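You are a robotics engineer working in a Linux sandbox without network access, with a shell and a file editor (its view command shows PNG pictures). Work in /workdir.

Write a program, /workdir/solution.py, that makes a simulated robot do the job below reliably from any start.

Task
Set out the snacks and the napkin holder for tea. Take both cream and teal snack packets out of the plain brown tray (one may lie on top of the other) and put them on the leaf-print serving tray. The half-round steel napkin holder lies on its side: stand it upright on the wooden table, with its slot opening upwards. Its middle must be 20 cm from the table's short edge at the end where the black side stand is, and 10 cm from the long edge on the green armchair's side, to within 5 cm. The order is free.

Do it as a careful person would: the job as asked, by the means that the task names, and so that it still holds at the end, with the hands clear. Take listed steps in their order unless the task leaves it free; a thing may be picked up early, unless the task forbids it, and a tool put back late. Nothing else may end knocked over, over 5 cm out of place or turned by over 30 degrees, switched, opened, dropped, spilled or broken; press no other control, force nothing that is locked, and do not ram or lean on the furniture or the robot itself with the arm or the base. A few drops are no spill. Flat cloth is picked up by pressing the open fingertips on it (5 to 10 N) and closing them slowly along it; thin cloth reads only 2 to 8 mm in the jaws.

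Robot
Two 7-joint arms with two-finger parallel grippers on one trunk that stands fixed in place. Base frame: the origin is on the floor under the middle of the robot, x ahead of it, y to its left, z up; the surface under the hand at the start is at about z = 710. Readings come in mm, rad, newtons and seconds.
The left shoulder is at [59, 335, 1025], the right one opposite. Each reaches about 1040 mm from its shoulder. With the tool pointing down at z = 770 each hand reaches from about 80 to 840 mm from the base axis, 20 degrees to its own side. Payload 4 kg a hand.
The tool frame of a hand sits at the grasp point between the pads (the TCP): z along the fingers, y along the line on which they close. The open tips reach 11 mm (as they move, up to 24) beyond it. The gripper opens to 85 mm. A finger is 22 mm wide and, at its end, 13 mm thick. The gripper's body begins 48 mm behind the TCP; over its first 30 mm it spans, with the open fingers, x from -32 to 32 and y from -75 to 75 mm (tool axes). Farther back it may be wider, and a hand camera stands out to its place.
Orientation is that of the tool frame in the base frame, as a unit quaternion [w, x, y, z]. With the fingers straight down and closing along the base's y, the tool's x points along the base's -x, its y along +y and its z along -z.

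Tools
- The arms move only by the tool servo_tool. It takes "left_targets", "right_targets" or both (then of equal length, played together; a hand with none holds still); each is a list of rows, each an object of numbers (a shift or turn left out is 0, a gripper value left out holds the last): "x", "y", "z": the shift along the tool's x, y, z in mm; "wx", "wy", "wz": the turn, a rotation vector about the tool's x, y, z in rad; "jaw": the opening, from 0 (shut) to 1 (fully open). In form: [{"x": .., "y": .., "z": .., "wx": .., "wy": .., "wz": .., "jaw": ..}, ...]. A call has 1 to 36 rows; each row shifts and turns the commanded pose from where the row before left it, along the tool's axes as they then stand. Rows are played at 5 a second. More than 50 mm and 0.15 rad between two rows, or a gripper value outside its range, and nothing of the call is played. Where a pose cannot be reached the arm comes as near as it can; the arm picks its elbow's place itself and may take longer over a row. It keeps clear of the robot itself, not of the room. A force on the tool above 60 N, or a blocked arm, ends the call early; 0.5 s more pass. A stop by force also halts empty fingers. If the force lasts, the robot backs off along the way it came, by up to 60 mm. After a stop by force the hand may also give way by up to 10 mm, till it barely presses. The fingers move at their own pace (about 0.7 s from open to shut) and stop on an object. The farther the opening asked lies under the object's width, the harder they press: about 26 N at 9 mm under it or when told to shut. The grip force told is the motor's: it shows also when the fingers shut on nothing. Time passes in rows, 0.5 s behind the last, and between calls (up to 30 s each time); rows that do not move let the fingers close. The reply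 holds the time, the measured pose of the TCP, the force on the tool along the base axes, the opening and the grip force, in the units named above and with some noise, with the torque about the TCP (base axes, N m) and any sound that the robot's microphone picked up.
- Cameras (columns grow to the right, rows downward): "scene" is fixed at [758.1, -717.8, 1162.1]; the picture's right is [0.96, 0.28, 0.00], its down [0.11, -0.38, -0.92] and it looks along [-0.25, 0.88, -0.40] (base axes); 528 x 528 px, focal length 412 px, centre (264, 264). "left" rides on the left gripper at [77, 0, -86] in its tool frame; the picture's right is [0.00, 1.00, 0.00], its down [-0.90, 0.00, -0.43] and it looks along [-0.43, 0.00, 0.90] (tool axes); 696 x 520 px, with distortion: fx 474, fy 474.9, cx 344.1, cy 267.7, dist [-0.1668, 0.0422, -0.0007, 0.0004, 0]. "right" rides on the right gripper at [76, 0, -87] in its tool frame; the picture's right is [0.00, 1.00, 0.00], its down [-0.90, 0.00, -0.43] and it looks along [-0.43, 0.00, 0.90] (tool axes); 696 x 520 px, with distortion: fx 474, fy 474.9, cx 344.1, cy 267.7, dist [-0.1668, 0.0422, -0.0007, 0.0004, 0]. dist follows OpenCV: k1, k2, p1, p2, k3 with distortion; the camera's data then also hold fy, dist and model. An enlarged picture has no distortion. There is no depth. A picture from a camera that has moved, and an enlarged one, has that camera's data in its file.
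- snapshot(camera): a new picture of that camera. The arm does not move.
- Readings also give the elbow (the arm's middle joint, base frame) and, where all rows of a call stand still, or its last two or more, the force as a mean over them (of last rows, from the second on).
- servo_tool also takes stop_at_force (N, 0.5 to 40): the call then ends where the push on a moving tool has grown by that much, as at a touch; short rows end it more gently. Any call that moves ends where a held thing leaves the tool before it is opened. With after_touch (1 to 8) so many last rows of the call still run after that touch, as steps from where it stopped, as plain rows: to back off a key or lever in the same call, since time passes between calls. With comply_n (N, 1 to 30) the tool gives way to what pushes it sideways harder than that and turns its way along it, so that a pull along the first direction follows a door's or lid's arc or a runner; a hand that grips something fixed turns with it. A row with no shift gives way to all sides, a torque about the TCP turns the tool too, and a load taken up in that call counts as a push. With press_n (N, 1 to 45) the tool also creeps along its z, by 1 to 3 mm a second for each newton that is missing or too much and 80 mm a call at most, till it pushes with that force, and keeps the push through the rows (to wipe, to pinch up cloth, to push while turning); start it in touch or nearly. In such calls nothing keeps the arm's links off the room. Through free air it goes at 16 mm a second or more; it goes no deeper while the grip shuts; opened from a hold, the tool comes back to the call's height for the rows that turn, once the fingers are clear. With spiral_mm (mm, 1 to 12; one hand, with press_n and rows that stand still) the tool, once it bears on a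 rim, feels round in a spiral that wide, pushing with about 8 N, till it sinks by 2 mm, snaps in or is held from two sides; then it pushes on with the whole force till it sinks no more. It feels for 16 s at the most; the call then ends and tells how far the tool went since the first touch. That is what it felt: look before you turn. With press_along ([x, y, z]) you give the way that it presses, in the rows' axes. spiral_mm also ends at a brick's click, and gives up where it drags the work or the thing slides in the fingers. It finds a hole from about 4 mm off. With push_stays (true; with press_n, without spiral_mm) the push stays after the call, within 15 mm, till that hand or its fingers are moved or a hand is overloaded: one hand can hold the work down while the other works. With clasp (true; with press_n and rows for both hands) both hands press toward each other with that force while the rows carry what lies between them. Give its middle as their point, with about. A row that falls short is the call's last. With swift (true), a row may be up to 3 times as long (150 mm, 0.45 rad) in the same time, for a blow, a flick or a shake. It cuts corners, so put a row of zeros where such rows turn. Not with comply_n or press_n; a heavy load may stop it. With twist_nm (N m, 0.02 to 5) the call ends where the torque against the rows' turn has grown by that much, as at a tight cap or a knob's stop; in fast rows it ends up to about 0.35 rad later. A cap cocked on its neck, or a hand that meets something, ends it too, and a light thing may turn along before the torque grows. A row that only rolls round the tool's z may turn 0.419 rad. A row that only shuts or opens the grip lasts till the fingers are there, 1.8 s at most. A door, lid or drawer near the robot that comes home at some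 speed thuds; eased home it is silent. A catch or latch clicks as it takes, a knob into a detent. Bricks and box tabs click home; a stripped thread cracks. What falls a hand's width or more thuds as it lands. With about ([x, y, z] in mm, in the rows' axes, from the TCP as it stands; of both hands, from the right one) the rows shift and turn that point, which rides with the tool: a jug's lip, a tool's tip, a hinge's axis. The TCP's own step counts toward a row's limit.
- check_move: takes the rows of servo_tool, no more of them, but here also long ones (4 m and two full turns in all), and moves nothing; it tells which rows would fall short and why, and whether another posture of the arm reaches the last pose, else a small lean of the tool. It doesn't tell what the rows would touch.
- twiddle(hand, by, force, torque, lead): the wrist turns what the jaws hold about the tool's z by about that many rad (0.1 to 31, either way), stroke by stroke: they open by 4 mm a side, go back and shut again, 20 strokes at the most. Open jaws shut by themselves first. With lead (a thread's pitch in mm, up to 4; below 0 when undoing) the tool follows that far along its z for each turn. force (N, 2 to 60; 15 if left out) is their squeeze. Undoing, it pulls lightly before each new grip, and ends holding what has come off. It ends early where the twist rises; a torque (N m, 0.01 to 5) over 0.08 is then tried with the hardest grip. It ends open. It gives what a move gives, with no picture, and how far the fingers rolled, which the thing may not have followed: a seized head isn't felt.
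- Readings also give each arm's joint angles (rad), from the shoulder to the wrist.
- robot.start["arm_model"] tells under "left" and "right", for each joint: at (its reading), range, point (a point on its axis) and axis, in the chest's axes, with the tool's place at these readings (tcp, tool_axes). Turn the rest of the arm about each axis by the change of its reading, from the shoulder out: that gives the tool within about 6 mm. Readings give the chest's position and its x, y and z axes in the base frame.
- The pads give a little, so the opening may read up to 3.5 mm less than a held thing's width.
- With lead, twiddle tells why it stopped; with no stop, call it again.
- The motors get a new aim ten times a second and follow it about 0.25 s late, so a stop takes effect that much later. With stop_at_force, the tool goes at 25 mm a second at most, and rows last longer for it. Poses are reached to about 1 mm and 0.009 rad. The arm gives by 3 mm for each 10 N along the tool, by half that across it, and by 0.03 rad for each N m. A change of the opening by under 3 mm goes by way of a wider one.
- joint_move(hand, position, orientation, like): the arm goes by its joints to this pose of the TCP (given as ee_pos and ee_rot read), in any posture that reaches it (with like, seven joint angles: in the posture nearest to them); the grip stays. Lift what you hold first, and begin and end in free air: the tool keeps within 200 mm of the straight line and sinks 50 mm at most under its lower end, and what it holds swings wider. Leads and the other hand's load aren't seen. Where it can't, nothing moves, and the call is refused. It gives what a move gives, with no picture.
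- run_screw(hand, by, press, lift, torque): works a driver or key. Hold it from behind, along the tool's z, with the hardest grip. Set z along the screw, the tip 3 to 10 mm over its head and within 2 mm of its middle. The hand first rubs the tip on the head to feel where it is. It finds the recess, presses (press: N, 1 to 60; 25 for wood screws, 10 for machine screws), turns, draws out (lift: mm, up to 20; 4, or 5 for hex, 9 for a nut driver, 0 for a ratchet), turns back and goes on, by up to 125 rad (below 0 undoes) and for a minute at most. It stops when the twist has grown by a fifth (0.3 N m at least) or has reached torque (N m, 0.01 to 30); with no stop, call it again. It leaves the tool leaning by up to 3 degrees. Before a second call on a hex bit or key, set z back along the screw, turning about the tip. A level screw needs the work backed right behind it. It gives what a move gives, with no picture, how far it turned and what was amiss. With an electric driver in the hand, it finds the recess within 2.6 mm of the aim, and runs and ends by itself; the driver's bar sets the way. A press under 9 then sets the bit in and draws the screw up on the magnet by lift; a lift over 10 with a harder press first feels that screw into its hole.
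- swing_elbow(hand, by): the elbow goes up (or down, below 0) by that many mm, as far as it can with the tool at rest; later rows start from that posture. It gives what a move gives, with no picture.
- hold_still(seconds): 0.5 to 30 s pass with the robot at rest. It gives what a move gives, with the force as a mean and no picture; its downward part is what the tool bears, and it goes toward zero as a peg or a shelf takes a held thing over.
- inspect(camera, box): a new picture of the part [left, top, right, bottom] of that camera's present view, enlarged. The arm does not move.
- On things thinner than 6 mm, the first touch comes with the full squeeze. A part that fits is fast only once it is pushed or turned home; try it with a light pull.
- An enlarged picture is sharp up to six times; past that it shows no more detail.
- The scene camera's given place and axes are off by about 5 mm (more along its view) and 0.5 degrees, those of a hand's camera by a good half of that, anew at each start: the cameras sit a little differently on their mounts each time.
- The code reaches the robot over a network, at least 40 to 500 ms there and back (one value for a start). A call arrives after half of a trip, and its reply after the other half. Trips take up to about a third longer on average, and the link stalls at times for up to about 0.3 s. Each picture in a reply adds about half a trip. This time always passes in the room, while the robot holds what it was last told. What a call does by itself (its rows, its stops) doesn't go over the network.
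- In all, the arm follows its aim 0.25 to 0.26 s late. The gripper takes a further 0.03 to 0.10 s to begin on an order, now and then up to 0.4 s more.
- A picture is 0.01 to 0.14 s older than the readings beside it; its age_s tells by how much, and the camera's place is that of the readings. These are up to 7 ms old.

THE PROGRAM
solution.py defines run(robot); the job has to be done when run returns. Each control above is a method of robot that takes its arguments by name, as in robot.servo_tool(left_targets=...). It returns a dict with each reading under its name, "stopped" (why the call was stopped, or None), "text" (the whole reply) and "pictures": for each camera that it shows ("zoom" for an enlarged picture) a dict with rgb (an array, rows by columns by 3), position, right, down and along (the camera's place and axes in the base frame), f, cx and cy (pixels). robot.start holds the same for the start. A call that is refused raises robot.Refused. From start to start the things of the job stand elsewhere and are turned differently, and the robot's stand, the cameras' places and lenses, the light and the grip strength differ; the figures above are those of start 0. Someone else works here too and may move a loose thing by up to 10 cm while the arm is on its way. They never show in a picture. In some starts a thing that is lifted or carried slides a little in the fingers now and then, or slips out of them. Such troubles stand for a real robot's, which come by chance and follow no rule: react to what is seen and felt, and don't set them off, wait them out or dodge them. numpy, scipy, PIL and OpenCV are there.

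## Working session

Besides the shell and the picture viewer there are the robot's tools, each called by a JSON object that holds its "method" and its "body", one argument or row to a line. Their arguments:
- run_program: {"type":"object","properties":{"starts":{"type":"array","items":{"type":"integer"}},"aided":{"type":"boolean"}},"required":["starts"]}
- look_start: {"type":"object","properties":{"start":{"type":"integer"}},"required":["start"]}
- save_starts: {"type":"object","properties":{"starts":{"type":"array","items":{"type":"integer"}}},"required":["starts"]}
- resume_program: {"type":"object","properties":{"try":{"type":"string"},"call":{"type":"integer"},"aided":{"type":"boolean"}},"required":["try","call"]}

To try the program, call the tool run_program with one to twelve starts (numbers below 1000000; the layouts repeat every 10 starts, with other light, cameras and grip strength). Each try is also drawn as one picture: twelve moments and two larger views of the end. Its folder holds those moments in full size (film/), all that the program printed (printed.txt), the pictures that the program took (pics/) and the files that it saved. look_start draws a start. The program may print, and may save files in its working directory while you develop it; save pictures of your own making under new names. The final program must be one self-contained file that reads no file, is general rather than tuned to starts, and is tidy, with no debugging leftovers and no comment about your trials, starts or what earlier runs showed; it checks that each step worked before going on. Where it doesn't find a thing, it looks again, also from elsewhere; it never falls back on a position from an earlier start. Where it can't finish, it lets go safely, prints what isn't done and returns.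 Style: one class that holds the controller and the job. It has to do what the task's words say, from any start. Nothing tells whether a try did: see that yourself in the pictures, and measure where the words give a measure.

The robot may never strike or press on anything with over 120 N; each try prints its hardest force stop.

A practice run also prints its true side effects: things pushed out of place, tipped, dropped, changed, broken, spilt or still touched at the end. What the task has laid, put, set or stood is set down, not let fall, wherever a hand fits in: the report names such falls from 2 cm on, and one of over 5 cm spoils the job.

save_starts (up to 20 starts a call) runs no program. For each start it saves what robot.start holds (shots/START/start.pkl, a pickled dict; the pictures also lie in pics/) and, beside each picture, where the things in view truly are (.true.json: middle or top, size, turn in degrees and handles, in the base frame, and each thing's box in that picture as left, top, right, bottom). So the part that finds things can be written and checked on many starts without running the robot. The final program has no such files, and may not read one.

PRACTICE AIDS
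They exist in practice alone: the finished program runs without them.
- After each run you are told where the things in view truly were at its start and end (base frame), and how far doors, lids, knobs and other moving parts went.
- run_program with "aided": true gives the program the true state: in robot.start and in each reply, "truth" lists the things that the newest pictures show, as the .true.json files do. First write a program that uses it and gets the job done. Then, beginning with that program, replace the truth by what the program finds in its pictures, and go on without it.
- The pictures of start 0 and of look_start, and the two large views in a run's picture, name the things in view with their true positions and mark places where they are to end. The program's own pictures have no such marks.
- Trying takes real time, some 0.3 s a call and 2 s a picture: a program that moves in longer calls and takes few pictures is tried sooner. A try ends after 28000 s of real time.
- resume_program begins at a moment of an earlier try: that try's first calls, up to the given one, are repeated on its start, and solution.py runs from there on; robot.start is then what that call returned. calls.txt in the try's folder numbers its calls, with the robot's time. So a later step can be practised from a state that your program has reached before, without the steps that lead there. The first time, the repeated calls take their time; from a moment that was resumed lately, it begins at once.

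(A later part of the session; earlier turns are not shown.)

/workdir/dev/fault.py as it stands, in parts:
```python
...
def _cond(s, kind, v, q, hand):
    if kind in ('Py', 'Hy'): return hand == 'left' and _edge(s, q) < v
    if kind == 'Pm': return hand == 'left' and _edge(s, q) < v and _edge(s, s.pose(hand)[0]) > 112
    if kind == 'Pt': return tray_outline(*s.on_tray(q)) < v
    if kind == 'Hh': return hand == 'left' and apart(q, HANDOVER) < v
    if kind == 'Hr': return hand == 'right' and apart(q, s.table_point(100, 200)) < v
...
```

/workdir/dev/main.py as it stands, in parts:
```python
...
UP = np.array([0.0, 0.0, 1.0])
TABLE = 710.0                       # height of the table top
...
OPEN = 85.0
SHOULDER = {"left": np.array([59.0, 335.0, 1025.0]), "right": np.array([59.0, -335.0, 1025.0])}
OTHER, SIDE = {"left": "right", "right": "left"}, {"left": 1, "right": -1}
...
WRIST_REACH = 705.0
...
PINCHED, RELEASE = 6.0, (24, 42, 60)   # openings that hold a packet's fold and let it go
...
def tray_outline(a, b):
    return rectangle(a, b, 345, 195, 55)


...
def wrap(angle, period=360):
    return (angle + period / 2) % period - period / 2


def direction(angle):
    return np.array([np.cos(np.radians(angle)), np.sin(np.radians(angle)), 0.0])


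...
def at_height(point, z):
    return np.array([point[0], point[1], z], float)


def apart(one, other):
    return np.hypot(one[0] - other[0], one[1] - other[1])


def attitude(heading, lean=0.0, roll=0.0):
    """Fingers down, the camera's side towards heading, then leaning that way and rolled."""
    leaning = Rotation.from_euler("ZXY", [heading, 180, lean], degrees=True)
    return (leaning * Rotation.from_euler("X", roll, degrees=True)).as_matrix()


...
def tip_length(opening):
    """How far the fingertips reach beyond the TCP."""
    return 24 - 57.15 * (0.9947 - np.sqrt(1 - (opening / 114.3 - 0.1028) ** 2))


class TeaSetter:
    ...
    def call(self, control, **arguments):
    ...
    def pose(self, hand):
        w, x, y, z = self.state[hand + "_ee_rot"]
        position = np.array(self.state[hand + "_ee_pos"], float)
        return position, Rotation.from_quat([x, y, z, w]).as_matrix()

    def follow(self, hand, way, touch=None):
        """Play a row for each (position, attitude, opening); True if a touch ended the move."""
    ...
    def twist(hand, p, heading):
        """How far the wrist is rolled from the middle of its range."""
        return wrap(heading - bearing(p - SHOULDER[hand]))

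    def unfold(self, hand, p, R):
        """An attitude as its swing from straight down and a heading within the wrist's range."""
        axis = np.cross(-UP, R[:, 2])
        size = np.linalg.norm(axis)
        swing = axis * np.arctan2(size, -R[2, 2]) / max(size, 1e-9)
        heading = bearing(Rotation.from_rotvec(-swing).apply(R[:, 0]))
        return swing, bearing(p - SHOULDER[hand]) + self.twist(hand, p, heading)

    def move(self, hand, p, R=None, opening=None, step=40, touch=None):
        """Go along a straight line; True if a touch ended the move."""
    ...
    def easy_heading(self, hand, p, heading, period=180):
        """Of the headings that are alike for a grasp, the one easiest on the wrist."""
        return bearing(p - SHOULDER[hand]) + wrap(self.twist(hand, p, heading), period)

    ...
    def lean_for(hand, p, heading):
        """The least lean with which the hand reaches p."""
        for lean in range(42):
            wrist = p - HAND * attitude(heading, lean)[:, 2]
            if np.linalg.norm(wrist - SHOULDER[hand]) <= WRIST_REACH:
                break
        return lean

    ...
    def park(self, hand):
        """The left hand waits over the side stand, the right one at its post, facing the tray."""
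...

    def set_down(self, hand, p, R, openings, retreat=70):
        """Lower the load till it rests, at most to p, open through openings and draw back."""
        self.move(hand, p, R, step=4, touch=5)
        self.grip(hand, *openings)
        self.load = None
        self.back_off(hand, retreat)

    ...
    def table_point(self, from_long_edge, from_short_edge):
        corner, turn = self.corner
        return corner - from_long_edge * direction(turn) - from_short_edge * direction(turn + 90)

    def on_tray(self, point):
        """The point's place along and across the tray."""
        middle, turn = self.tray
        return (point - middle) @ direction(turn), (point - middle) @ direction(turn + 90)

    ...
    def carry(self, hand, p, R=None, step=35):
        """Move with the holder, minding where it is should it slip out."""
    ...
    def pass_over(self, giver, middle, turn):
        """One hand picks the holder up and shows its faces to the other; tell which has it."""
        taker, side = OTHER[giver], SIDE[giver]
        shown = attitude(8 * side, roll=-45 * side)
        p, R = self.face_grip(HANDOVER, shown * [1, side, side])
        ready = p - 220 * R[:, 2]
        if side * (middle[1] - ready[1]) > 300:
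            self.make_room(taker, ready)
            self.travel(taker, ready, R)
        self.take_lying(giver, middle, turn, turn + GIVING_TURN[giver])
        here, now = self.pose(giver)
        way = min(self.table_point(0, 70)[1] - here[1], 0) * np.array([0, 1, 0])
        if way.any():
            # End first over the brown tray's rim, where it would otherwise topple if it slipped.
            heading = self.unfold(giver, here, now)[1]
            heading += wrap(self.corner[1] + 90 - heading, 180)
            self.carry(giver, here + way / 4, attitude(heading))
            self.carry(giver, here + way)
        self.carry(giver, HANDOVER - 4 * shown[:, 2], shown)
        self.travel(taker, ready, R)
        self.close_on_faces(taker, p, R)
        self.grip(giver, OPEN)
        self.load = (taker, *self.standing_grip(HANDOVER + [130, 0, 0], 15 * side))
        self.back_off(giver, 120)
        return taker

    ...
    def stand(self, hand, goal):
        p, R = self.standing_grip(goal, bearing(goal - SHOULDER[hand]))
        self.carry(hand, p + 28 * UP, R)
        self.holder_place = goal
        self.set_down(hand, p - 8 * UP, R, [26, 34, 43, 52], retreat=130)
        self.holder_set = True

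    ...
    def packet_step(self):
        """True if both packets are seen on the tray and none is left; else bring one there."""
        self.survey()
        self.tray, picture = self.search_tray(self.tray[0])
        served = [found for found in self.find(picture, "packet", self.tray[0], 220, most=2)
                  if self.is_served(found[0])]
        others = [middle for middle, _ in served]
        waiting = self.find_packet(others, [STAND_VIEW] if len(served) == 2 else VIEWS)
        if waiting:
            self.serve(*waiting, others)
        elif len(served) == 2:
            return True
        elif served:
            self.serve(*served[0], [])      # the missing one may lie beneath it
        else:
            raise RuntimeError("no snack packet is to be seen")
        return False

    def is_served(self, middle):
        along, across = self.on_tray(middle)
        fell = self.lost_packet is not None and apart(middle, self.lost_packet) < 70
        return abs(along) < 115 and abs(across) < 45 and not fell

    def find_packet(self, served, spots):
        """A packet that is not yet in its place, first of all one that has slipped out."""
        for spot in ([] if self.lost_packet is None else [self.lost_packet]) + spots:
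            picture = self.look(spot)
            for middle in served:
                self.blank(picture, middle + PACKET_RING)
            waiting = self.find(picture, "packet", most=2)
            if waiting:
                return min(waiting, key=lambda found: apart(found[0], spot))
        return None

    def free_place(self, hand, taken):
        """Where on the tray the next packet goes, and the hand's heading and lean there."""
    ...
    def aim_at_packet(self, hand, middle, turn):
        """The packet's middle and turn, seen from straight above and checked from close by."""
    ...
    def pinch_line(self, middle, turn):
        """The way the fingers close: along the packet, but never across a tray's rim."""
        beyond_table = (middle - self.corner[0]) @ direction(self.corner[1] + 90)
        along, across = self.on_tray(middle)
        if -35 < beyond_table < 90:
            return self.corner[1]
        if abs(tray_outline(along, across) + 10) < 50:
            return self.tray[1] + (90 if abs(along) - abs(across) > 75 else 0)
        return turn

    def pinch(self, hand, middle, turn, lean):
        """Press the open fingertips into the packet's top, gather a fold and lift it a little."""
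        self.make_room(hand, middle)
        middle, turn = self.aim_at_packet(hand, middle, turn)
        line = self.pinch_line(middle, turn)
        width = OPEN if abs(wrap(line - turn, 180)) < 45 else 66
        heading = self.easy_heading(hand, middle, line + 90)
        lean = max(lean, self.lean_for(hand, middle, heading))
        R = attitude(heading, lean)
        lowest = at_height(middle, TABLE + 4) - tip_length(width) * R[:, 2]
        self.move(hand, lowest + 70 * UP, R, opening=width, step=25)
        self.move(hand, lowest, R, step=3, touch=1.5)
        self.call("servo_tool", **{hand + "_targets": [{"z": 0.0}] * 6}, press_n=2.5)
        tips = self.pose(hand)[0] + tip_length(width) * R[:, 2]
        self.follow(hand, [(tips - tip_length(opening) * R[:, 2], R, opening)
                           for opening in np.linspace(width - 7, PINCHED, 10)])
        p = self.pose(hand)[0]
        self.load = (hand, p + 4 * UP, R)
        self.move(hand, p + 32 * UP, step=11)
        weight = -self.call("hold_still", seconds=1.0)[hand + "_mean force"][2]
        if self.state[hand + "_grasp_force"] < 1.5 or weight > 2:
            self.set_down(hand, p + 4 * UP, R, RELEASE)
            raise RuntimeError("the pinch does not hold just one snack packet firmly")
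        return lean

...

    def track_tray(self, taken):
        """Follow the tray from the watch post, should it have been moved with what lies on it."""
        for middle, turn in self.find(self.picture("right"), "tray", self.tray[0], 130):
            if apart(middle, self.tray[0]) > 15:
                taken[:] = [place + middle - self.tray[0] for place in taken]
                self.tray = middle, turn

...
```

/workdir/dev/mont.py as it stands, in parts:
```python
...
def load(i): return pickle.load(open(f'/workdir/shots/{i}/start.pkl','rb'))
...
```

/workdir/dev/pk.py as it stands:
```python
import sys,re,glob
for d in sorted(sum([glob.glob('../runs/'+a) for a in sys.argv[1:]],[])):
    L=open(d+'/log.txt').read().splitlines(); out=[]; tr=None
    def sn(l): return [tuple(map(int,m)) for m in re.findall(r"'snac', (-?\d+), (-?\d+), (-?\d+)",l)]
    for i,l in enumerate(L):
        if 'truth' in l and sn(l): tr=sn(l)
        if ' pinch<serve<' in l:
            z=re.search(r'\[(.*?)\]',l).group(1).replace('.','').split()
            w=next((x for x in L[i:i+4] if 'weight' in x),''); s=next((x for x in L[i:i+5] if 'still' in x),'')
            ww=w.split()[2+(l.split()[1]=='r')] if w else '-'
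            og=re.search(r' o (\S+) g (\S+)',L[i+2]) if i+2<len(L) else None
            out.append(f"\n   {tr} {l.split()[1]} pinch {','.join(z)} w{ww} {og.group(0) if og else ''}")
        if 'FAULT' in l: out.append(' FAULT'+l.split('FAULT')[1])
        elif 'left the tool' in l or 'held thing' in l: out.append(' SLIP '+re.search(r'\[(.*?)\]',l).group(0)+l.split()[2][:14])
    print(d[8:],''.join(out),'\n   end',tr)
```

```bash
cd /workdir/dev; cp main.py main_v2.py; python - <<'E'
s=open('main.py').read()
def rep(a,b,n=1):
    global s
    assert s.count(a)==n,(a,s.count(a))
    s=s.replace(a,b)
rep('''        here, now = self.pose(giver)
        way = min(self.table_point(0, 70)[1] - here[1], 0) * np.array([0, 1, 0])
        if way.any():
            # End first over the brown tray's rim, where it would otherwise topple if it slipped.
            heading = self.unfold(giver, here, now)[1]
            heading += wrap(self.corner[1] + 90 - heading, 180)
            self.carry(giver, here + way / 4, attitude(heading))
            self.carry(giver, here + way)
''','''        self.leave_stand(giver, turn, 0, self.carry)
''')
rep('''    def set_down(self, hand, p, R, openings, retreat=70):''','''    def leave_stand(self, hand, turn, lean, go):
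        """Take a load over the brown tray's rim end first: broadside, a slip would overturn it."""
        here, now = self.pose(hand)
        way = self.beyond_table(here) + 70
        if way > 0:
            heading = self.unfold(hand, here, now)[1]
            ease = self.twist(hand, here, heading) / 4
            heading += wrap(self.corner[1] + 90 - turn + ease, 180) - ease
            go(hand, here, attitude(heading, lean))
            go(hand, here - way * direction(self.corner[1] + 90), step=35)

    def set_down(self, hand, p, R, openings, retreat=70):''')
rep('''    def on_tray(self, point):''','''    def beyond_table(self, point):
        """How far the point is past the table's short edge, towards the side stand."""
        return (point - self.corner[0]) @ direction(self.corner[1] + 90)

    def on_tray(self, point):''')
rep('''        beyond_table = (middle - self.corner[0]) @ direction(self.corner[1] + 90)
        along, across = self.on_tray(middle)
        if -35 < beyond_table < 90:''','''        along, across = self.on_tray(middle)
        if -35 < self.beyond_table(middle) < 90:''')
rep('''        if waiting:
            self.serve(*waiting, others)
        elif len(served) == 2:
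            return True
        elif served:
            self.serve(*served[0], [])      # the missing one may lie beneath it
''','''        if waiting:
            middle, turn = waiting[0]
            gaps = [apart(middle, other) for other, _ in served + waiting[1:]]
            self.serve(middle, turn, others, min(gaps) < 95 if gaps else self.beyond_table(middle) > 50)
        elif len(served) == 2:
            return True
        elif served:
            self.serve(*served[0], [], True)    # the missing one may lie beneath it
''')
rep('''        """A packet that is not yet in its place, first of all one that has slipped out."""''',
    '''        """The packets that are not yet in their place, first of all one that has slipped out."""''')
rep('''                return min(waiting, key=lambda found: apart(found[0], spot))
        return None
''','''                return sorted(waiting, key=lambda found: apart(found[0], spot))
        return []
''')
a=s.index('    def pinch(self'); b=s.index('    def track_tray')
s=s[:a]+'''    def pinch(self, hand, middle, R, width, piled):
        """Press the open fingertips into the packet's top, gather a fold and lift it a little."""
        for floor in [TABLE + 22, TABLE + 4] if piled else [TABLE + 4]:
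            lowest = at_height(middle, floor) - tip_length(width) * R[:, 2]
            self.move(hand, at_height(lowest, TABLE + 85), R, opening=width, step=25)
            if self.move(hand, lowest, R, step=3, touch=1.5) or floor < TABLE + 10:
                self.call("servo_tool", **{hand + "_targets": [{"z": 0.0}] * 6}, press_n=2.5)
            tips = self.pose(hand)[0] + tip_length(width) * R[:, 2]
            self.follow(hand, [(tips - tip_length(opening) * R[:, 2], R, opening)
                               for opening in np.linspace(width - 7, PINCHED, 10)])
            if self.state[hand + "_grasp_force"] > 1.5:
                break
        p = self.pose(hand)[0]
        self.load = (hand, p + 4 * UP, R)
        self.move(hand, p + 32 * UP, step=11)
        weight = -self.call("hold_still", seconds=1.0)[hand + "_mean force"][2]
        if self.state[hand + "_grasp_force"] < 1.5 or weight > 2:
            self.set_down(hand, p + 4 * UP, R, RELEASE)
            raise RuntimeError("the pinch does not hold just one snack packet firmly")

    def serve(self, middle, turn, served, piled):
        """Bring one packet to the tray, keeping it low; piled: the other may lie beneath it."""
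        hand = "right" if apart(middle, SHOULDER["right"]) < WRIST_REACH - 30 else "left"
        taken = served or ([middle] if tray_outline(*self.on_tray(middle)) < 0 else [])
        self.park(OTHER[hand])
        middle, turn = self.aim_at_packet(hand, middle, turn)
        line = self.pinch_line(middle, turn)
        heading = self.easy_heading(hand, middle, line + 90)
        held_lean = max(min(self.free_place(hand, taken)[2], 20), self.lean_for(hand, middle, heading))
        width = OPEN if abs(wrap(line - turn, 180)) < 45 else 66
        self.pinch(hand, middle, attitude(heading, held_lean), width, piled)
        try:
            here = self.pose(hand)[0]
            if self.beyond_table(here) > -70:
                self.move(hand, at_height(here, max(here[2], TABLE + 102)), step=15)
            if self.beyond_table(here) > 50:
                self.leave_stand(hand, turn, held_lean, self.move)
            for _ in range(3):
                if hand == "left":
                    self.track_tray(taken)
                place, heading, lean = self.free_place(hand, taken)
                R = attitude(heading, max(lean, held_lean))
                p = at_height(place, TABLE + 12 + 0.2 * lean) - tip_length(PINCHED) * R[:, 2]
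                if apart(self.pose(hand)[0], p) < 12:
                    break
                self.move(hand, p + 45 * UP, R, step=35)
        finally:
            self.lost_packet = self.pose(hand)[0]
        self.set_down(hand, p, R, RELEASE)
        self.lost_packet = None

'''+s[b:]
open('main.py','w').write(s)
E
grep -n "size" ../shots/0/*.true.json 2>/dev/null | head -5; ls ../shots | head -3; python - <<'E'
import json,glob
f=glob.glob('/workdir/shots/*/pics/*left*.true.json')+glob.glob('/workdir/shots/*/*left*.true.json')
print(f[:1]); print([t for t in json.load(open(f[0])) if 'snack' in str(t)] if f else None)
E
```

```text
0
1
10
['/workdir/shots/3/pics/000_left.true.json']
[]
```

```bash
cd /workdir/dev; python - <<'E'
s=open('main.py').read()
a='''            if self.beyond_table(here) > 50:
                self.leave_stand(hand, turn, held_lean, self.move)
'''
assert a in s
s=s.replace(a,'''                self.leave_stand(hand, turn, held_lean, self.move)
''')
open('main.py','w').write(s)
import json
d=json.load(open('/workdir/shots/3/pics/000_left.true.json'))
print(type(d), str(d)[:900])
E
cat > f1.py <<'E'
FAULTS = {200 + i: [('Pm', 112 - 10 * i), ('Pm', 95 - 9 * ((i + 5) % 12))] for i in range(12)}
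E
sed -i "s/_edge(s, s.pose(hand)\[0\]) > 112/_edge(s, s.pose(hand)[0]) > 115/" fault.py
cat main.py trace.py fault.py f1.py > ../solution.py; python -c "import ast;ast.parse(open('../solution.py').read())"
```

```text
<class 'dict'> {'time_s': 0.0, 'things': [{'name': 'snack packet', 'centre': [661.0, 178.0, 742.0], 'size': [100.0, 135.0, 19.0], 'yaw': 89.0, 'tilt': 0, 'foot_top_z': [733.0, 752.0], 'box': [221, 289, 347, 421]}, {'name': 'serving tray', 'top': [544.0, -134.0, 713.0], 'size': [295.0, 155.0], 'yaw': -177.0}, {'name': 'snack packet', 'centre': [661.0, 177.0, 723.0], 'size': [100.0, 135.0, 19.0], 'yaw': 90.0, 'tilt': 0, 'foot_top_z': [714.0, 733.0], 'box': [224, 280, 344, 406]}, {'name': 'napkin holder', 'centre': [621.0, 304.0, 725.0], 'size': [158.0, 23.0, 76.0], 'yaw': 39.0, 'tilt': 90, 'foot_top_z': [714.0, 737.0], 'box': [342, 247, 489, 398]}, {'name': 'leaf-print serving tray', 'centre': [544.0, -134.0, 718.0], 'size': [345.0, 195.0, 17.0], 'yaw': -177.0, 'tilt': 0, 'foot_top_z': [710.0, 727.0], 'box': [-26, 51, 77, 392]}, {'name': 'brown tray', 'centre': [722.0, 230.0, 731.0], 'size': [301.0, 378.
```

{"method": "run_program", "body": {
  "starts": [200,201,202,203,204,205,206,207,208,209,210,211],
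  "aided": true
}}

```text
start 200: the program ran to its end; ended at 193 s after 81 calls; force stops 0; side effects: none; picture: runs/021_start200/film.png
truly, at the start (base frame, mm): snack packet middle [661.0, 178.0, 742.0], turned 89.0 degrees; serving tray top [436.0, -147.0, 713.0], turned -179.0 degrees; snack packet middle [661.0, 177.0, 723.0], turned 90.0 degrees; napkin holder middle [621.0, 304.0, 725.0], turned 39.0 degrees; leaf-print serving tray middle [436.0, -147.0, 718.0], turned -179.0 degrees; brown tray middle [722.0, 231.0, 731.0], turned -90.0 degrees; tea cup middle [776.0, 233.0, 743.0], turned 10.0 degrees; tea cup middle [820.0, 278.0, 743.0], turned -92.0 degrees; tea cup middle [824.0, 205.0, 743.0], turned 80.0 degrees; tea cup middle [865.0, 251.0, 743.0], turned 87.0 degrees
truly, at the end (base frame, mm): snack packet middle [395.0, -124.0, 728.0]; serving tray top [436.0, -147.0, 713.0], turned -179.0 degrees; snack packet middle [520.0, -150.0, 729.0]; napkin holder middle [621.0, 304.0, 725.0], turned 39.0 degrees; leaf-print serving tray middle [436.0, -147.0, 718.0], turned -179.0 degrees; brown tray middle [722.0, 230.0, 731.0], turned -90.0 degrees; tea cup middle [776.0, 233.0, 743.0], turned 10.0 degrees; tea cup middle [820.0, 278.0, 743.0], turned -92.0 degrees; tea cup middle [824.0, 205.0, 743.0], turned 80.0 degrees; tea cup middle [865.0, 251.0, 743.0], turned 87.0 degrees
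Trying again: injected slip
served True

start 201: the program ran to its end; ended at 267 s after 118 calls; force stops 0; side effects: none; picture: runs/021_start201/film.png
truly, at the start (base frame, mm): snack packet middle [611.0, 178.0, 742.0], turned 89.0 degrees; serving tray top [326.0, -312.0, 713.0], turned -80.0 degrees; snack packet middle [611.0, 177.0, 723.0], turned 90.0 degrees; napkin holder middle [571.0, 304.0, 725.0], turned 39.0 degrees; brown tray middle [672.0, 231.0, 731.0], turned -90.0 degrees; tea cup middle [726.0, 233.0, 743.0], turned 10.0 degrees; tea cup middle [774.0, 205.0, 743.0], turned 80.0 degrees; leaf-print serving tray middle [326.0, -312.0, 718.0], turned -80.0 degrees; tea cup middle [770.0, 278.0, 743.0], turned -92.0 degrees; tea cup middle [815.0, 251.0, 743.0], turned 87.0 degrees
truly, at the end (base frame, mm): snack packet middle [345.0, -373.0, 726.0]; serving tray top [326.0, -312.0, 713.0], turned -80.0 degrees; snack packet middle [321.0, -241.0, 725.0]; napkin holder middle [571.0, 304.0, 725.0], turned 39.0 degrees; leaf-print serving tray middle [326.0, -312.0, 718.0], turned -80.0 degrees; tea cup middle [726.0, 233.0, 743.0], turned 10.0 degrees; brown tray middle [672.0, 231.0, 731.0], turned -90.0 degrees; tea cup middle [770.0, 278.0, 743.0], turned -92.0 degrees; tea cup middle [774.0, 205.0, 743.0], turned 80.0 degrees; tea cup middle [815.0, 251.0, 743.0], turned 87.0 degrees
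Trying again: injected slip
Trying again: injected slip
Trying again: stopped in row 5 (left hand): the held thing left the tool
served True

start 202: the program ran to its end; ended at 242 s after 102 calls; force stops 0; side effects: none; picture: runs/021_start202/film.png
truly, at the start (base frame, mm): snack packet middle [611.0, 228.0, 742.0], turned 89.0 degrees; serving tray top [380.0, -209.0, 713.0], turned 82.0 degrees; snack packet middle [611.0, 227.0, 723.0], turned 90.0 degrees; napkin holder middle [571.0, 354.0, 725.0], turned 39.0 degrees; brown tray middle [672.0, 280.0, 731.0], turned -90.0 degrees; leaf-print serving tray middle [380.0, -209.0, 718.0], turned 82.0 degrees; tea cup middle [726.0, 282.0, 743.0], turned 10.0 degrees; tea cup middle [774.0, 255.0, 743.0], turned 80.0 degrees; tea cup middle [770.0, 327.0, 743.0], turned -92.0 degrees; tea cup middle [816.0, 301.0, 743.0], turned 87.0 degrees
truly, at the end (base frame, mm): snack packet middle [357.0, -265.0, 727.0]; serving tray top [380.0, -209.0, 713.0], turned 82.0 degrees; snack packet middle [390.0, -116.0, 723.0]; napkin holder middle [571.0, 354.0, 725.0], turned 39.0 degrees; leaf-print serving tray middle [380.0, -209.0, 718.0], turned 82.0 degrees; tea cup middle [726.0, 282.0, 743.0], turned 10.0 degrees; brown tray middle [672.0, 280.0, 731.0], turned -90.0 degrees; tea cup middle [774.0, 255.0, 743.0], turned 80.0 degrees; tea cup middle [770.0, 327.0, 743.0], turned -92.0 degrees; tea cup middle [816.0, 301.0, 743.0], turned 87.0 degrees
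Trying again: injected slip
Trying again: injected slip
served True

start 203: the program ran to its end; ended at 346 s after 143 calls; force stops 0; side effects: none; picture: runs/021_start203/film.png
truly, at the start (base frame, mm): snack packet middle [661.0, 178.0, 742.0], turned 89.0 degrees; serving tray top [544.0, -134.0, 713.0], turned -177.0 degrees; snack packet middle [661.0, 177.0, 723.0], turned 90.0 degrees; napkin holder middle [621.0, 304.0, 725.0], turned 39.0 degrees; leaf-print serving tray middle [544.0, -134.0, 718.0], turned -177.0 degrees; brown tray middle [722.0, 230.0, 731.0], turned -90.0 degrees; tea cup middle [776.0, 232.0, 743.0], turned 10.0 degrees; tea cup middle [820.0, 277.0, 743.0], turned -92.0 degrees; tea cup middle [824.0, 205.0, 743.0], turned 80.0 degrees; tea cup middle [866.0, 251.0, 743.0], turned 87.0 degrees
truly, at the end (base frame, mm): snack packet middle [493.0, -126.0, 723.0]; serving tray top [544.0, -134.0, 713.0], turned -177.0 degrees; snack packet middle [622.0, -136.0, 723.0]; napkin holder middle [622.0, 304.0, 725.0], turned 39.0 degrees; leaf-print serving tray middle [544.0, -134.0, 718.0], turned -177.0 degrees; brown tray middle [722.0, 230.0, 731.0], turned -90.0 degrees; tea cup middle [776.0, 232.0, 743.0], turned 10.0 degrees; tea cup middle [820.0, 278.0, 743.0], turned -92.0 degrees; tea cup middle [824.0, 205.0, 743.0], turned 80.0 degrees; tea cup middle [866.0, 251.0, 743.0], turned 87.0 degrees
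Trying again: injected slip
Trying again: the pinch does not hold just one snack packet firmly
Trying again: injected slip
Trying again: stopped in row 11 (left hand): the held thing left the tool
served True

start 204: the program ran to its end; ended at 344 s after 144 calls; force stops 0; side effects: none; picture: runs/021_start204/film.png
truly, at the start (base frame, mm): snack packet middle [661.0, 178.0, 742.0], turned 89.0 degrees; serving tray top [399.0, -288.0, 713.0], turned -75.0 degrees; snack packet middle [661.0, 177.0, 723.0], turned 90.0 degrees; napkin holder middle [621.0, 304.0, 725.0], turned 39.0 degrees; brown tray middle [722.0, 230.0, 731.0], turned -90.0 degrees; leaf-print serving tray middle [399.0, -288.0, 718.0], turned -75.0 degrees; tea cup middle [776.0, 232.0, 743.0], turned 10.0 degrees; tea cup middle [820.0, 277.0, 743.0], turned -92.0 degrees; tea cup middle [824.0, 205.0, 743.0], turned 80.0 degrees; tea cup middle [866.0, 251.0, 743.0], turned 87.0 degrees
truly, at the end (base frame, mm): snack packet middle [399.0, -360.0, 726.0]; serving tray top [399.0, -288.0, 713.0], turned -75.0 degrees; snack packet middle [378.0, -232.0, 722.0]; napkin holder middle [621.0, 304.0, 725.0], turned 39.0 degrees; leaf-print serving tray middle [399.0, -288.0, 718.0], turned -75.0 degrees; brown tray middle [722.0, 230.0, 731.0], turned -90.0 degrees; tea cup middle [776.0, 232.0, 743.0], turned 10.0 degrees; tea cup middle [820.0, 277.0, 743.0], turned -92.0 degrees; tea cup middle [824.0, 205.0, 743.0], turned 80.0 degrees; tea cup middle [866.0, 251.0, 743.0], turned 87.0 degrees
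Trying again: injected slip
Trying again: injected slip
Trying again: the pinch does not hold just one snack packet firmly
Trying again: stopped in row 1 (left hand): the held thing left the tool
served True

start 205: the program ran to its end; ended at 312 s after 132 calls; force stops 0; side effects: none; picture: runs/021_start205/film.png
truly, at the start (base frame, mm): snack packet middle [611.0, 178.0, 742.0], turned 89.0 degrees; serving tray top [315.0, -451.0, 713.0], turned -90.0 degrees; snack packet middle [611.0, 177.0, 723.0], turned 90.0 degrees; napkin holder middle [571.0, 304.0, 725.0], turned 39.0 degrees; table top [701.0, -720.0, 710.0], turned -90.0 degrees; brown tray middle [672.0, 230.0, 731.0], turned -90.0 degrees; tea cup middle [726.0, 232.0, 743.0], turned 10.0 degrees; tea cup middle [774.0, 205.0, 743.0], turned 80.0 degrees; tea cup middle [770.0, 277.0, 743.0], turned -92.0 degrees; tea cup middle [816.0, 251.0, 743.0], turned 87.0 degrees; leaf-print serving tray middle [315.0, -451.0, 718.0], turned -90.0 degrees
truly, at the end (base frame, mm): snack packet middle [325.0, -407.0, 725.0]; serving tray top [315.0, -451.0, 713.0], turned -90.0 degrees; snack packet middle [318.0, -535.0, 726.0]; napkin holder middle [571.0, 303.0, 725.0], turned 39.0 degrees; leaf-print serving tray middle [315.0, -451.0, 718.0], turned -90.0 degrees; tea cup middle [726.0, 232.0, 743.0], turned 10.0 degrees; brown tray middle [672.0, 230.0, 731.0], turned -90.0 degrees; tea cup middle [770.0, 277.0, 743.0], turned -92.0 degrees; tea cup middle [774.0, 205.0, 743.0], turned 80.0 degrees; tea cup middle [816.0, 251.0, 743.0], turned 87.0 degrees
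Trying again: injected slip
Trying again: stopped in row 18 (left hand): the held thing left the tool
Trying again: injected slip
Trying again: stopped in row 4 (right hand): the held thing left the tool
served True

start 206: the program ran to its end; ended at 317 s after 141 calls; force stops 0; side effects: none; picture: runs/021_start206/film.png
truly, at the start (base frame, mm): snack packet middle [661.0, 228.0, 742.0], turned 89.0 degrees; serving tray top [366.0, -337.0, 713.0], turned -96.0 degrees; snack packet middle [661.0, 227.0, 723.0], turned 90.0 degrees; napkin holder middle [621.0, 354.0, 725.0], turned 39.0 degrees; brown tray middle [722.0, 280.0, 731.0], turned -90.0 degrees; leaf-print serving tray middle [366.0, -337.0, 718.0], turned -96.0 degrees; tea cup middle [776.0, 282.0, 743.0], turned 10.0 degrees; tea cup middle [824.0, 255.0, 743.0], turned 80.0 degrees; tea cup middle [820.0, 327.0, 743.0], turned -92.0 degrees
truly, at the end (base frame, mm): snack packet middle [363.0, -427.0, 724.0]; serving tray top [366.0, -337.0, 713.0], turned -96.0 degrees; snack packet middle [382.0, -298.0, 725.0]; napkin holder middle [621.0, 352.0, 725.0], turned 39.0 degrees; leaf-print serving tray middle [366.0, -337.0, 718.0], turned -96.0 degrees; brown tray middle [722.0, 279.0, 731.0], turned -90.0 degrees; tea cup middle [776.0, 281.0, 743.0], turned 10.0 degrees; tea cup middle [824.0, 254.0, 743.0], turned 80.0 degrees; tea cup middle [820.0, 327.0, 743.0], turned -92.0 degrees
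Trying again: injected slip
Trying again: stopped in row 3 (left hand): the held thing left the tool
Trying again: injected slip
Trying again: the pinch does not hold just one snack packet firmly
served True

start 207: the program ran to its end; ended at 335 s after 139 calls; force stops 0; side effects: none; picture: runs/021_start207/film.png
truly, at the start (base frame, mm): snack packet middle [661.0, 178.0, 742.0], turned 89.0 degrees; serving tray top [437.0, -159.0, 713.0], turned 89.0 degrees; snack packet middle [661.0, 177.0, 723.0], turned 90.0 degrees; napkin holder middle [621.0, 304.0, 725.0], turned 39.0 degrees; table top [751.0, -720.0, 710.0], turned -90.0 degrees; leaf-print serving tray middle [437.0, -159.0, 718.0], turned 89.0 degrees; brown tray middle [722.0, 230.0, 731.0], turned -90.0 degrees; tea cup middle [776.0, 232.0, 743.0], turned 10.0 degrees; tea cup middle [820.0, 277.0, 743.0], turned -92.0 degrees; tea cup middle [824.0, 205.0, 743.0], turned 80.0 degrees; tea cup middle [866.0, 251.0, 743.0], turned 87.0 degrees
truly, at the end (base frame, mm): snack packet middle [451.0, -115.0, 722.0]; serving tray top [437.0, -159.0, 713.0], turned 89.0 degrees; snack packet middle [437.0, -234.0, 726.0]; napkin holder middle [622.0, 304.0, 725.0], turned 39.0 degrees; table top [751.0, -720.0, 710.0], turned -90.0 degrees; leaf-print serving tray middle [437.0, -159.0, 718.0], turned 89.0 degrees; brown tray middle [722.0, 230.0, 731.0], turned -90.0 degrees; tea cup middle [776.0, 232.0, 743.0], turned 10.0 degrees; tea cup middle [820.0, 277.0, 743.0], turned -92.0 degrees; tea cup middle [824.0, 205.0, 743.0], turned 80.0 degrees; tea cup middle [866.0, 251.0, 743.0], turned 87.0 degrees
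Trying again: injected slip
Trying again: stopped in row 4 (left hand): the held thing left the tool
Trying again: stopped in row 10 (left hand): the held thing left the tool
Trying again: injected slip
served True

start 208: the program ran to its end; ended at 770 s after 350 calls; force stops 0; side effects: snack packet tipped; snack packet tipped; picture: runs/021_start208/film.png
truly, at the start (base frame, mm): snack packet middle [611.0, 228.0, 742.0], turned 89.0 degrees; serving tray top [390.0, -161.0, 713.0], turned 88.0 degrees; snack packet middle [611.0, 227.0, 723.0], turned 90.0 degrees; napkin holder middle [571.0, 354.0, 725.0], turned 39.0 degrees; leaf-print serving tray middle [390.0, -161.0, 718.0], turned 88.0 degrees; brown tray middle [672.0, 280.0, 731.0], turned -90.0 degrees; tea cup middle [726.0, 282.0, 743.0], turned 10.0 degrees; tea cup middle [774.0, 255.0, 743.0], turned 80.0 degrees; tea cup middle [770.0, 327.0, 743.0], turned -92.0 degrees; tea cup middle [816.0, 301.0, 743.0], turned 87.0 degrees
truly, at the end (base frame, mm): snack packet middle [604.0, 41.0, 730.0]; serving tray top [387.0, -152.0, 713.0], turned 88.0 degrees; snack packet middle [385.0, -229.0, 731.0]; napkin holder middle [571.0, 354.0, 725.0], turned 39.0 degrees; leaf-print serving tray middle [387.0, -152.0, 718.0], turned 88.0 degrees; tea cup middle [726.0, 282.0, 743.0], turned 10.0 degrees; brown tray middle [672.0, 280.0, 731.0], turned -90.0 degrees; tea cup middle [774.0, 255.0, 743.0], turned 80.0 degrees; tea cup middle [770.0, 327.0, 743.0], turned -92.0 degrees; placemat middle [657.0, -475.0, 710.0]; tea cup middle [816.0, 301.0, 743.0], turned 87.0 degrees
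Trying again: injected slip
Trying again: stopped in row 4 (right hand): the held thing left the tool
Trying again: stopped in row 5 (right hand): the held thing left the tool
Trying again: the pinch does not hold just one snack packet firmly
served False

start 209: the program ran to its end; ended at 312 s after 119 calls; force stops 0; side effects: snack packet was dropped, not set down; snack packet was let fall 10 cm into its place; picture: runs/021_start209/film.png
truly, at the start (base frame, mm): snack packet middle [611.0, 228.0, 742.0], turned 89.0 degrees; serving tray top [342.0, -347.0, 713.0], turned -78.0 degrees; snack packet middle [611.0, 227.0, 723.0], turned 90.0 degrees; napkin holder middle [571.0, 354.0, 725.0], turned 39.0 degrees; brown tray middle [672.0, 280.0, 731.0], turned -90.0 degrees; tea cup middle [726.0, 282.0, 743.0], turned 10.0 degrees; leaf-print serving tray middle [342.0, -347.0, 718.0], turned -78.0 degrees; tea cup middle [774.0, 255.0, 743.0], turned 80.0 degrees; tea cup middle [770.0, 327.0, 743.0], turned -92.0 degrees; tea cup middle [816.0, 301.0, 743.0], turned 87.0 degrees; placemat middle [657.0, -475.0, 710.0]
truly, at the end (base frame, mm): snack packet middle [367.0, -330.0, 724.0]; serving tray top [342.0, -347.0, 713.0], turned -78.0 degrees; snack packet middle [364.0, -433.0, 725.0]; napkin holder middle [572.0, 356.0, 725.0], turned 39.0 degrees; leaf-print serving tray middle [342.0, -347.0, 718.0], turned -78.0 degrees; tea cup middle [727.0, 285.0, 743.0], turned 10.0 degrees; brown tray middle [674.0, 286.0, 731.0], turned -90.0 degrees; tea cup middle [775.0, 258.0, 743.0], turned 80.0 degrees; tea cup middle [771.0, 330.0, 743.0], turned -92.0 degrees; tea cup middle [816.0, 304.0, 743.0], turned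 87.0 degrees
Trying again: injected slip
Trying again: injected slip
Trying again: stopped in row 3 (left hand): the held thing left the tool
served True

start 210: the program ran to its end; ended at 676 s after 326 calls; force stops 0; side effects: snack packet tipped; picture: runs/021_start210/film.png
truly, at the start (base frame, mm): snack packet middle [661.0, 178.0, 742.0], turned 89.0 degrees; serving tray top [436.0, -147.0, 713.0], turned -179.0 degrees; snack packet middle [661.0, 177.0, 723.0], turned 90.0 degrees; napkin holder middle [621.0, 304.0, 725.0], turned 39.0 degrees; leaf-print serving tray middle [436.0, -147.0, 718.0], turned -179.0 degrees; brown tray middle [722.0, 230.0, 731.0], turned -90.0 degrees; tea cup middle [776.0, 232.0, 743.0], turned 10.0 degrees; tea cup middle [820.0, 277.0, 743.0], turned -92.0 degrees; tea cup middle [824.0, 205.0, 743.0], turned 80.0 degrees; tea cup middle [866.0, 251.0, 743.0], turned 87.0 degrees
truly, at the end (base frame, mm): snack packet middle [450.0, -204.0, 727.0]; serving tray top [436.0, -147.0, 713.0], turned -179.0 degrees; snack packet middle [385.0, -147.0, 725.0]; napkin holder middle [621.0, 304.0, 725.0], turned 39.0 degrees; leaf-print serving tray middle [436.0, -147.0, 718.0], turned -179.0 degrees; brown tray middle [722.0, 230.0, 731.0], turned -90.0 degrees; tea cup middle [776.0, 232.0, 743.0], turned 10.0 degrees; tea cup middle [820.0, 277.0, 743.0], turned -92.0 degrees; tea cup middle [824.0, 205.0, 743.0], turned 80.0 degrees; tea cup middle [866.0, 251.0, 743.0], turned 87.0 degrees
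Trying again: stopped in row 4 (left hand): the held thing left the tool
Trying again: injected slip
Trying again: injected slip
Trying again: stopped in row 11 (left hand): the held thing left the tool
Trying again: stopped in row 1 (right hand): the held thing left the tool
served False

start 211: the program ran to its end; ended at 389 s after 168 calls; force stops 0; side effects: none; picture: runs/021_start211/film.png
truly, at the start (base frame, mm): snack packet middle [611.0, 178.0, 742.0], turned 89.0 degrees; serving tray top [326.0, -312.0, 713.0], turned -80.0 degrees; snack packet middle [611.0, 177.0, 723.0], turned 90.0 degrees; napkin holder middle [571.0, 304.0, 725.0], turned 39.0 degrees; brown tray middle [672.0, 230.0, 731.0], turned -90.0 degrees; tea cup middle [726.0, 232.0, 743.0], turned 10.0 degrees; tea cup middle [774.0, 205.0, 743.0], turned 80.0 degrees; tea cup middle [770.0, 277.0, 743.0], turned -92.0 degrees; leaf-print serving tray middle [326.0, -312.0, 718.0], turned -80.0 degrees; tea cup middle [816.0, 251.0, 743.0], turned 87.0 degrees
truly, at the end (base frame, mm): snack packet middle [354.0, -381.0, 727.0]; serving tray top [326.0, -312.0, 713.0], turned -80.0 degrees; snack packet middle [340.0, -235.0, 727.0]; napkin holder middle [571.0, 300.0, 725.0], turned 39.0 degrees; leaf-print serving tray middle [326.0, -312.0, 718.0], turned -80.0 degrees; tea cup middle [727.0, 230.0, 743.0], turned 11.0 degrees; brown tray middle [673.0, 227.0, 731.0], turned -89.0 degrees; tea cup middle [771.0, 276.0, 743.0], turned -91.0 degrees; tea cup middle [775.0, 203.0, 743.0], turned 81.0 degrees; tea cup middle [816.0, 250.0, 743.0], turned 88.0 degrees
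Trying again: injected slip
Trying again: the pinch does not hold just one snack packet firmly
Trying again: stopped in row 4 (right hand): the held thing left the tool
Trying again: injected slip
Trying again: stopped in row 4 (left hand): the held thing left the tool
Trying again: stopped in row 4 (left hand): the held thing left the tool
served True
```

```bash
cd /workdir/dev; python pk.py '021_*'
```

```text
021_start200 
   [(661, 178, 742), (661, 177, 723)] l pinch 659,176,747 w-0.27  o 4.6 g 11.2 FAULT ('Pm', 112)
   [(395, -124, 728), (669, 120, 740)] l pinch 680,124,735 w-0.44  o 7.0 g 11.1 
   end [(395, -124, 728), (520, -150, 729)]
021_start201 
   [(611, 178, 742), (611, 177, 723)] l pinch 617,181,749 w-0.6  o 6.6 g 6.5 FAULT ('Pm', 102)
   [(345, -373, 726), (612, 176, 721)] l pinch 612,180,734 w-0.57  o 5.9 g 6.7 FAULT ('Pm', 41)
   [(345, -373, 726), (614, 94, 749)] l pinch 618,80,774 w-0.64  o 1.8 g 5.3 SLIP [530. -86. 808.]move<serve
   [(345, -373, 726), (507, -47, 720)] r pinch 501,-44,725 w-0.39  o 5.7 g 9.0 
   end [(345, -373, 726), (321, -241, 725)]
021_start202 
   [(611, 228, 742), (611, 227, 723)] l pinch 611,223,749 w-0.56  o 6.3 g 4.7 FAULT ('Pm', 92)
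   [(357, -265, 727), (607, 235, 722)] l pinch 607,231,732 w-0.58  o 7.5 g 6.0 FAULT ('Pm', 32)
   [(357, -265, 727), (603, 154, 749)] l pinch 607,141,773 w-0.63  o 7.2 g 8.2 
   end [(357, -265, 727), (390, -116, 723)]
021_start203 
   [(661, 178, 742), (661, 177, 723)] l pinch 663,172,749 w-0.55  o 5.9 g 10.6 FAULT ('Pm', 82)
   [(658, 67, 750), (662, 177, 722)] l pinch 674,92,773 w-0.28  o 2.1 g 0.7
   [(672, 73, 750), (662, 177, 722)] l pinch 675,63,771 w-0.75  o 7.8 g 11.3
   [(493, -126, 723), (662, 177, 722)] l pinch 663,174,733 w-0.72  o 6.0 g 9.4 FAULT ('Pm', 23)
   [(493, -126, 723), (675, 44, 739)] l pinch 680,48,738 w-0.33  o 5.3 g 8.3 SLIP [ 619. -132.  762.]move<set_down
   [(493, -126, 723), (631, -135, 725)] r pinch 632,-136,728 w-0.45  o 7.2 g 7.8 
   end [(493, -126, 723), (622, -136, 723)]
021_start204 
   [(661, 178, 742), (661, 177, 723)] l pinch 665,176,749 w-0.46  o 6.1 g 11.2 FAULT ('Pm', 72)
   [(668, 125, 753), (661, 176, 722)] l pinch 675,125,771 w-0.5  o 5.9 g 4.3
   [(399, -360, 726), (661, 177, 722)] l pinch 661,174,733 w-0.49  o 5.9 g 8.8 FAULT ('Pm', 14)
   [(399, -360, 726), (655, 34, 733)] l pinch 657,28,747 w-0.27  o 5.7 g 0.1
   [(399, -360, 726), (660, 24, 719)] l pinch 661,22,736 w-0.74  o 7.9 g 8.2 SLIP [661.  23. 813.]move<leave_sta
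   [(399, -360, 726), (661, -11, 720)] l pinch 664,-14,728 w-0.53  o 8.9 g 14.9 
   end [(399, -360, 726), (378, -232, 722)]
021_start205 
   [(611, 178, 742), (611, 177, 723)] l pinch 615,180,750 w-0.37  o 6.5 g 9.0 FAULT ('Pm', 62)
   [(614, 110, 750), (611, 177, 721)] l pinch 618,103,769 w-0.56  o 6.4 g 4.0 SLIP [ 312. -500.  793.]move<serve
   [(315, -525, 727), (612, 177, 721)] r pinch 312,-522,727 w-0.23  o 7.0 g 8.0
   [(325, -407, 725), (612, 177, 721)] l pinch 612,180,732 w-0.59  o 7.7 g 7.2 FAULT ('Pm', 5)
   [(325, -407, 725), (611, 49, 740)] r pinch 613,53,750 w-  o 5.1 g 0.0 SLIP [613.  53. 780.]move<pinch
   [(325, -407, 725), (616, 35, 729)] r pinch 614,33,738 w-0.56  o 8.0 g 14.4 
   end [(325, -407, 725), (318, -535, 726)]
021_start206 
   [(661, 228, 742), (661, 227, 723)] l pinch 655,224,747 w-0.38  o 6.6 g 4.0 FAULT ('Pm', 52)
   [(656, 124, 754), (660, 226, 722)] l pinch 662,126,774 w-0.68  o 4.1 g 0.5 SLIP [663. 128. 808.]move<set_down
   [(662, 127, 748), (660, 227, 722)] l pinch 658,155,766 w-0.74  o 5.4 g 4.8
   [(363, -426, 725), (661, 225, 722)] l pinch 663,218,731 w-0.52  o 6.1 g 12.1 FAULT ('Pm', -4)
   [(363, -426, 725), (655, 87, 735)] l pinch 661,89,742 w-0.18  o 5.1 g 0.1
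   [(363, -426, 725), (664, 75, 723)] l pinch 671,75,734 w-0.81  o 7.0 g 5.8 
   end [(363, -427, 724), (382, -298, 725)]
021_start207 
   [(661, 178, 742), (661, 177, 723)] l pinch 664,172,749 w-0.29  o 6.8 g 7.4 FAULT ('Pm', 42)
   [(672, 99, 752), (662, 176, 722)] l pinch 672,104,775 w-  o 4.8 g 0.0 SLIP [672. 103. 813.]move<pinch
   [(673, 103, 751), (662, 177, 722)] l pinch 675,107,765 w-0.55  o 2.5 g 8.8 SLIP [ 436. -219.  789.]move<serve
   [(431, -238, 728), (662, 176, 722)] r pinch 423,-238,729 w-0.36  o 7.4 g 14.1
   [(451, -115, 722), (662, 176, 722)] l pinch 660,170,732 w-0.61  o 5.6 g 8.8 FAULT ('Pm', 95)
   [(451, -115, 722), (658, 178, 725)] l pinch 662,169,727 w-0.45  o 5.2 g 8.9 
   end [(451, -115, 722), (437, -234, 726)]
021_start208 
   [(611, 228, 742), (611, 227, 723)] l pinch 609,228,748 w-0.43  o 4.4 g 15.3 FAULT ('Pm', 32)
   [(603, 60, 733), (611, 227, 722)] l pinch 611,228,732 w-0.76  o 6.1 g 10.1
   [(604, 41, 730), (395, -71, 728)] r pinch 401,-46,738 w-  o 5.8 g 0.2 SLIP [402. -46. 770.]move<pinch
   [(604, 41, 730), (395, -70, 730)] r pinch 405,-48,736 w-0.36  o 6.7 g 10.3
   [(604, 41, 730), (391, -215, 724)] r pinch 375,-190,726 w-0.27  o 6.7 g 15.0
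   [(604, 41, 730), (384, -205, 725)] r pinch 371,-232,724 w-0.65  o 8.3 g 14.3 SLIP [ 389. -114.  792.]move<serve
   [(604, 41, 730), (379, -125, 731)] r pinch 381,-103,727 w-0.5  o 6.9 g 13.9
   [(604, 41, 730), (379, -231, 724)] r pinch 380,-259,733 w0.21  o 6.7 g 0.1 
   end [(604, 41, 730), (379, -231, 724)]
021_start209 
   [(611, 228, 742), (611, 227, 723)] l pinch 618,230,750 w-0.38  o 7.0 g 8.6 FAULT ('Pm', 22)
   [(620, 96, 742), (612, 227, 722)] l pinch 618,112,737 w-0.54  o 4.9 g 7.5
   [(367, -330, 725), (614, 232, 722)] l pinch 615,236,733 w-0.55  o 5.9 g 12.0 FAULT ('Pm', 77)
   [(367, -330, 725), (628, 184, 740)] l pinch 628,188,752 w-  o 4.8 g 0.1 SLIP [629. 191. 774.]move<pinch
   [(367, -330, 725), (623, 190, 732)] l pinch 619,197,740 w-0.39  o 6.0 g 7.6 
   end [(367, -330, 724), (364, -433, 725)]
021_start210 
   [(661, 178, 742), (661, 177, 723)] l pinch 665,181,748 w-  o 6.1 g 0.0 SLIP [663. 182. 794.]move<pinch FAULT ('Pm', 12)
   [(653, 45, 739), (665, 180, 722)] l pinch 659,31,746 w-0.56  o 7.9 g 14.1
   [(387, -147, 736), (665, 180, 722)] l pinch 666,182,732 w-0.28  o 5.8 g 5.5 FAULT ('Pm', 68)
   [(387, -147, 736), (672, 140, 727)] l pinch 671,137,738 w-0.55  o 5.1 g 3.7 SLIP [ 400. -137.  791.]move<serve
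   [(387, -159, 735), (430, -125, 736)] r pinch 423,-126,735 w-1.03  o 8.4 g 8.0 SLIP [ 404. -163.  790.]move<set_down
   [(478, -187, 726), (397, -137, 723)] r pinch 396,-137,730 w-0.43  o 6.6 g 4.3 
   end [(469, -198, 726), (529, -141, 730)]
021_start211 
   [(611, 178, 742), (611, 177, 723)] l pinch 614,175,748 w-0.54  o 5.6 g 14.4 FAULT ('Pm', 2)
   [(618, 39, 737), (612, 176, 722)] r pinch 616,28,754 w0.07  o 5.0 g 0.2
   [(608, 39, 723), (612, 176, 722)] r pinch 608,28,737 w-  o 5.3 g 0.0 SLIP [608.  29. 775.]move<pinch
   [(603, 32, 721), (612, 176, 722)] r pinch 600,20,730 w-0.84  o 7.2 g 15.2
   [(354, -381, 727), (612, 176, 722)] l pinch 609,174,731 w-0.52  o 6.7 g 5.4 FAULT ('Pm', 59)
   [(354, -381, 727), (608, 98, 748)] l pinch 615,89,773 w-  o 5.2 g 0.1 SLIP [616.  88. 805.]move<pinch
   [(354, -381, 727), (617, 110, 744)] l pinch 616,100,770 w-  o 5.5 g 0.0 SLIP [616. 100. 803.]move<pinch
   [(354, -381, 727), (615, 113, 743)] l pinch 612,105,740 w-0.56  o 7.4 g 19.0 
   end [(354, -381, 727), (340, -235, 727)]
```

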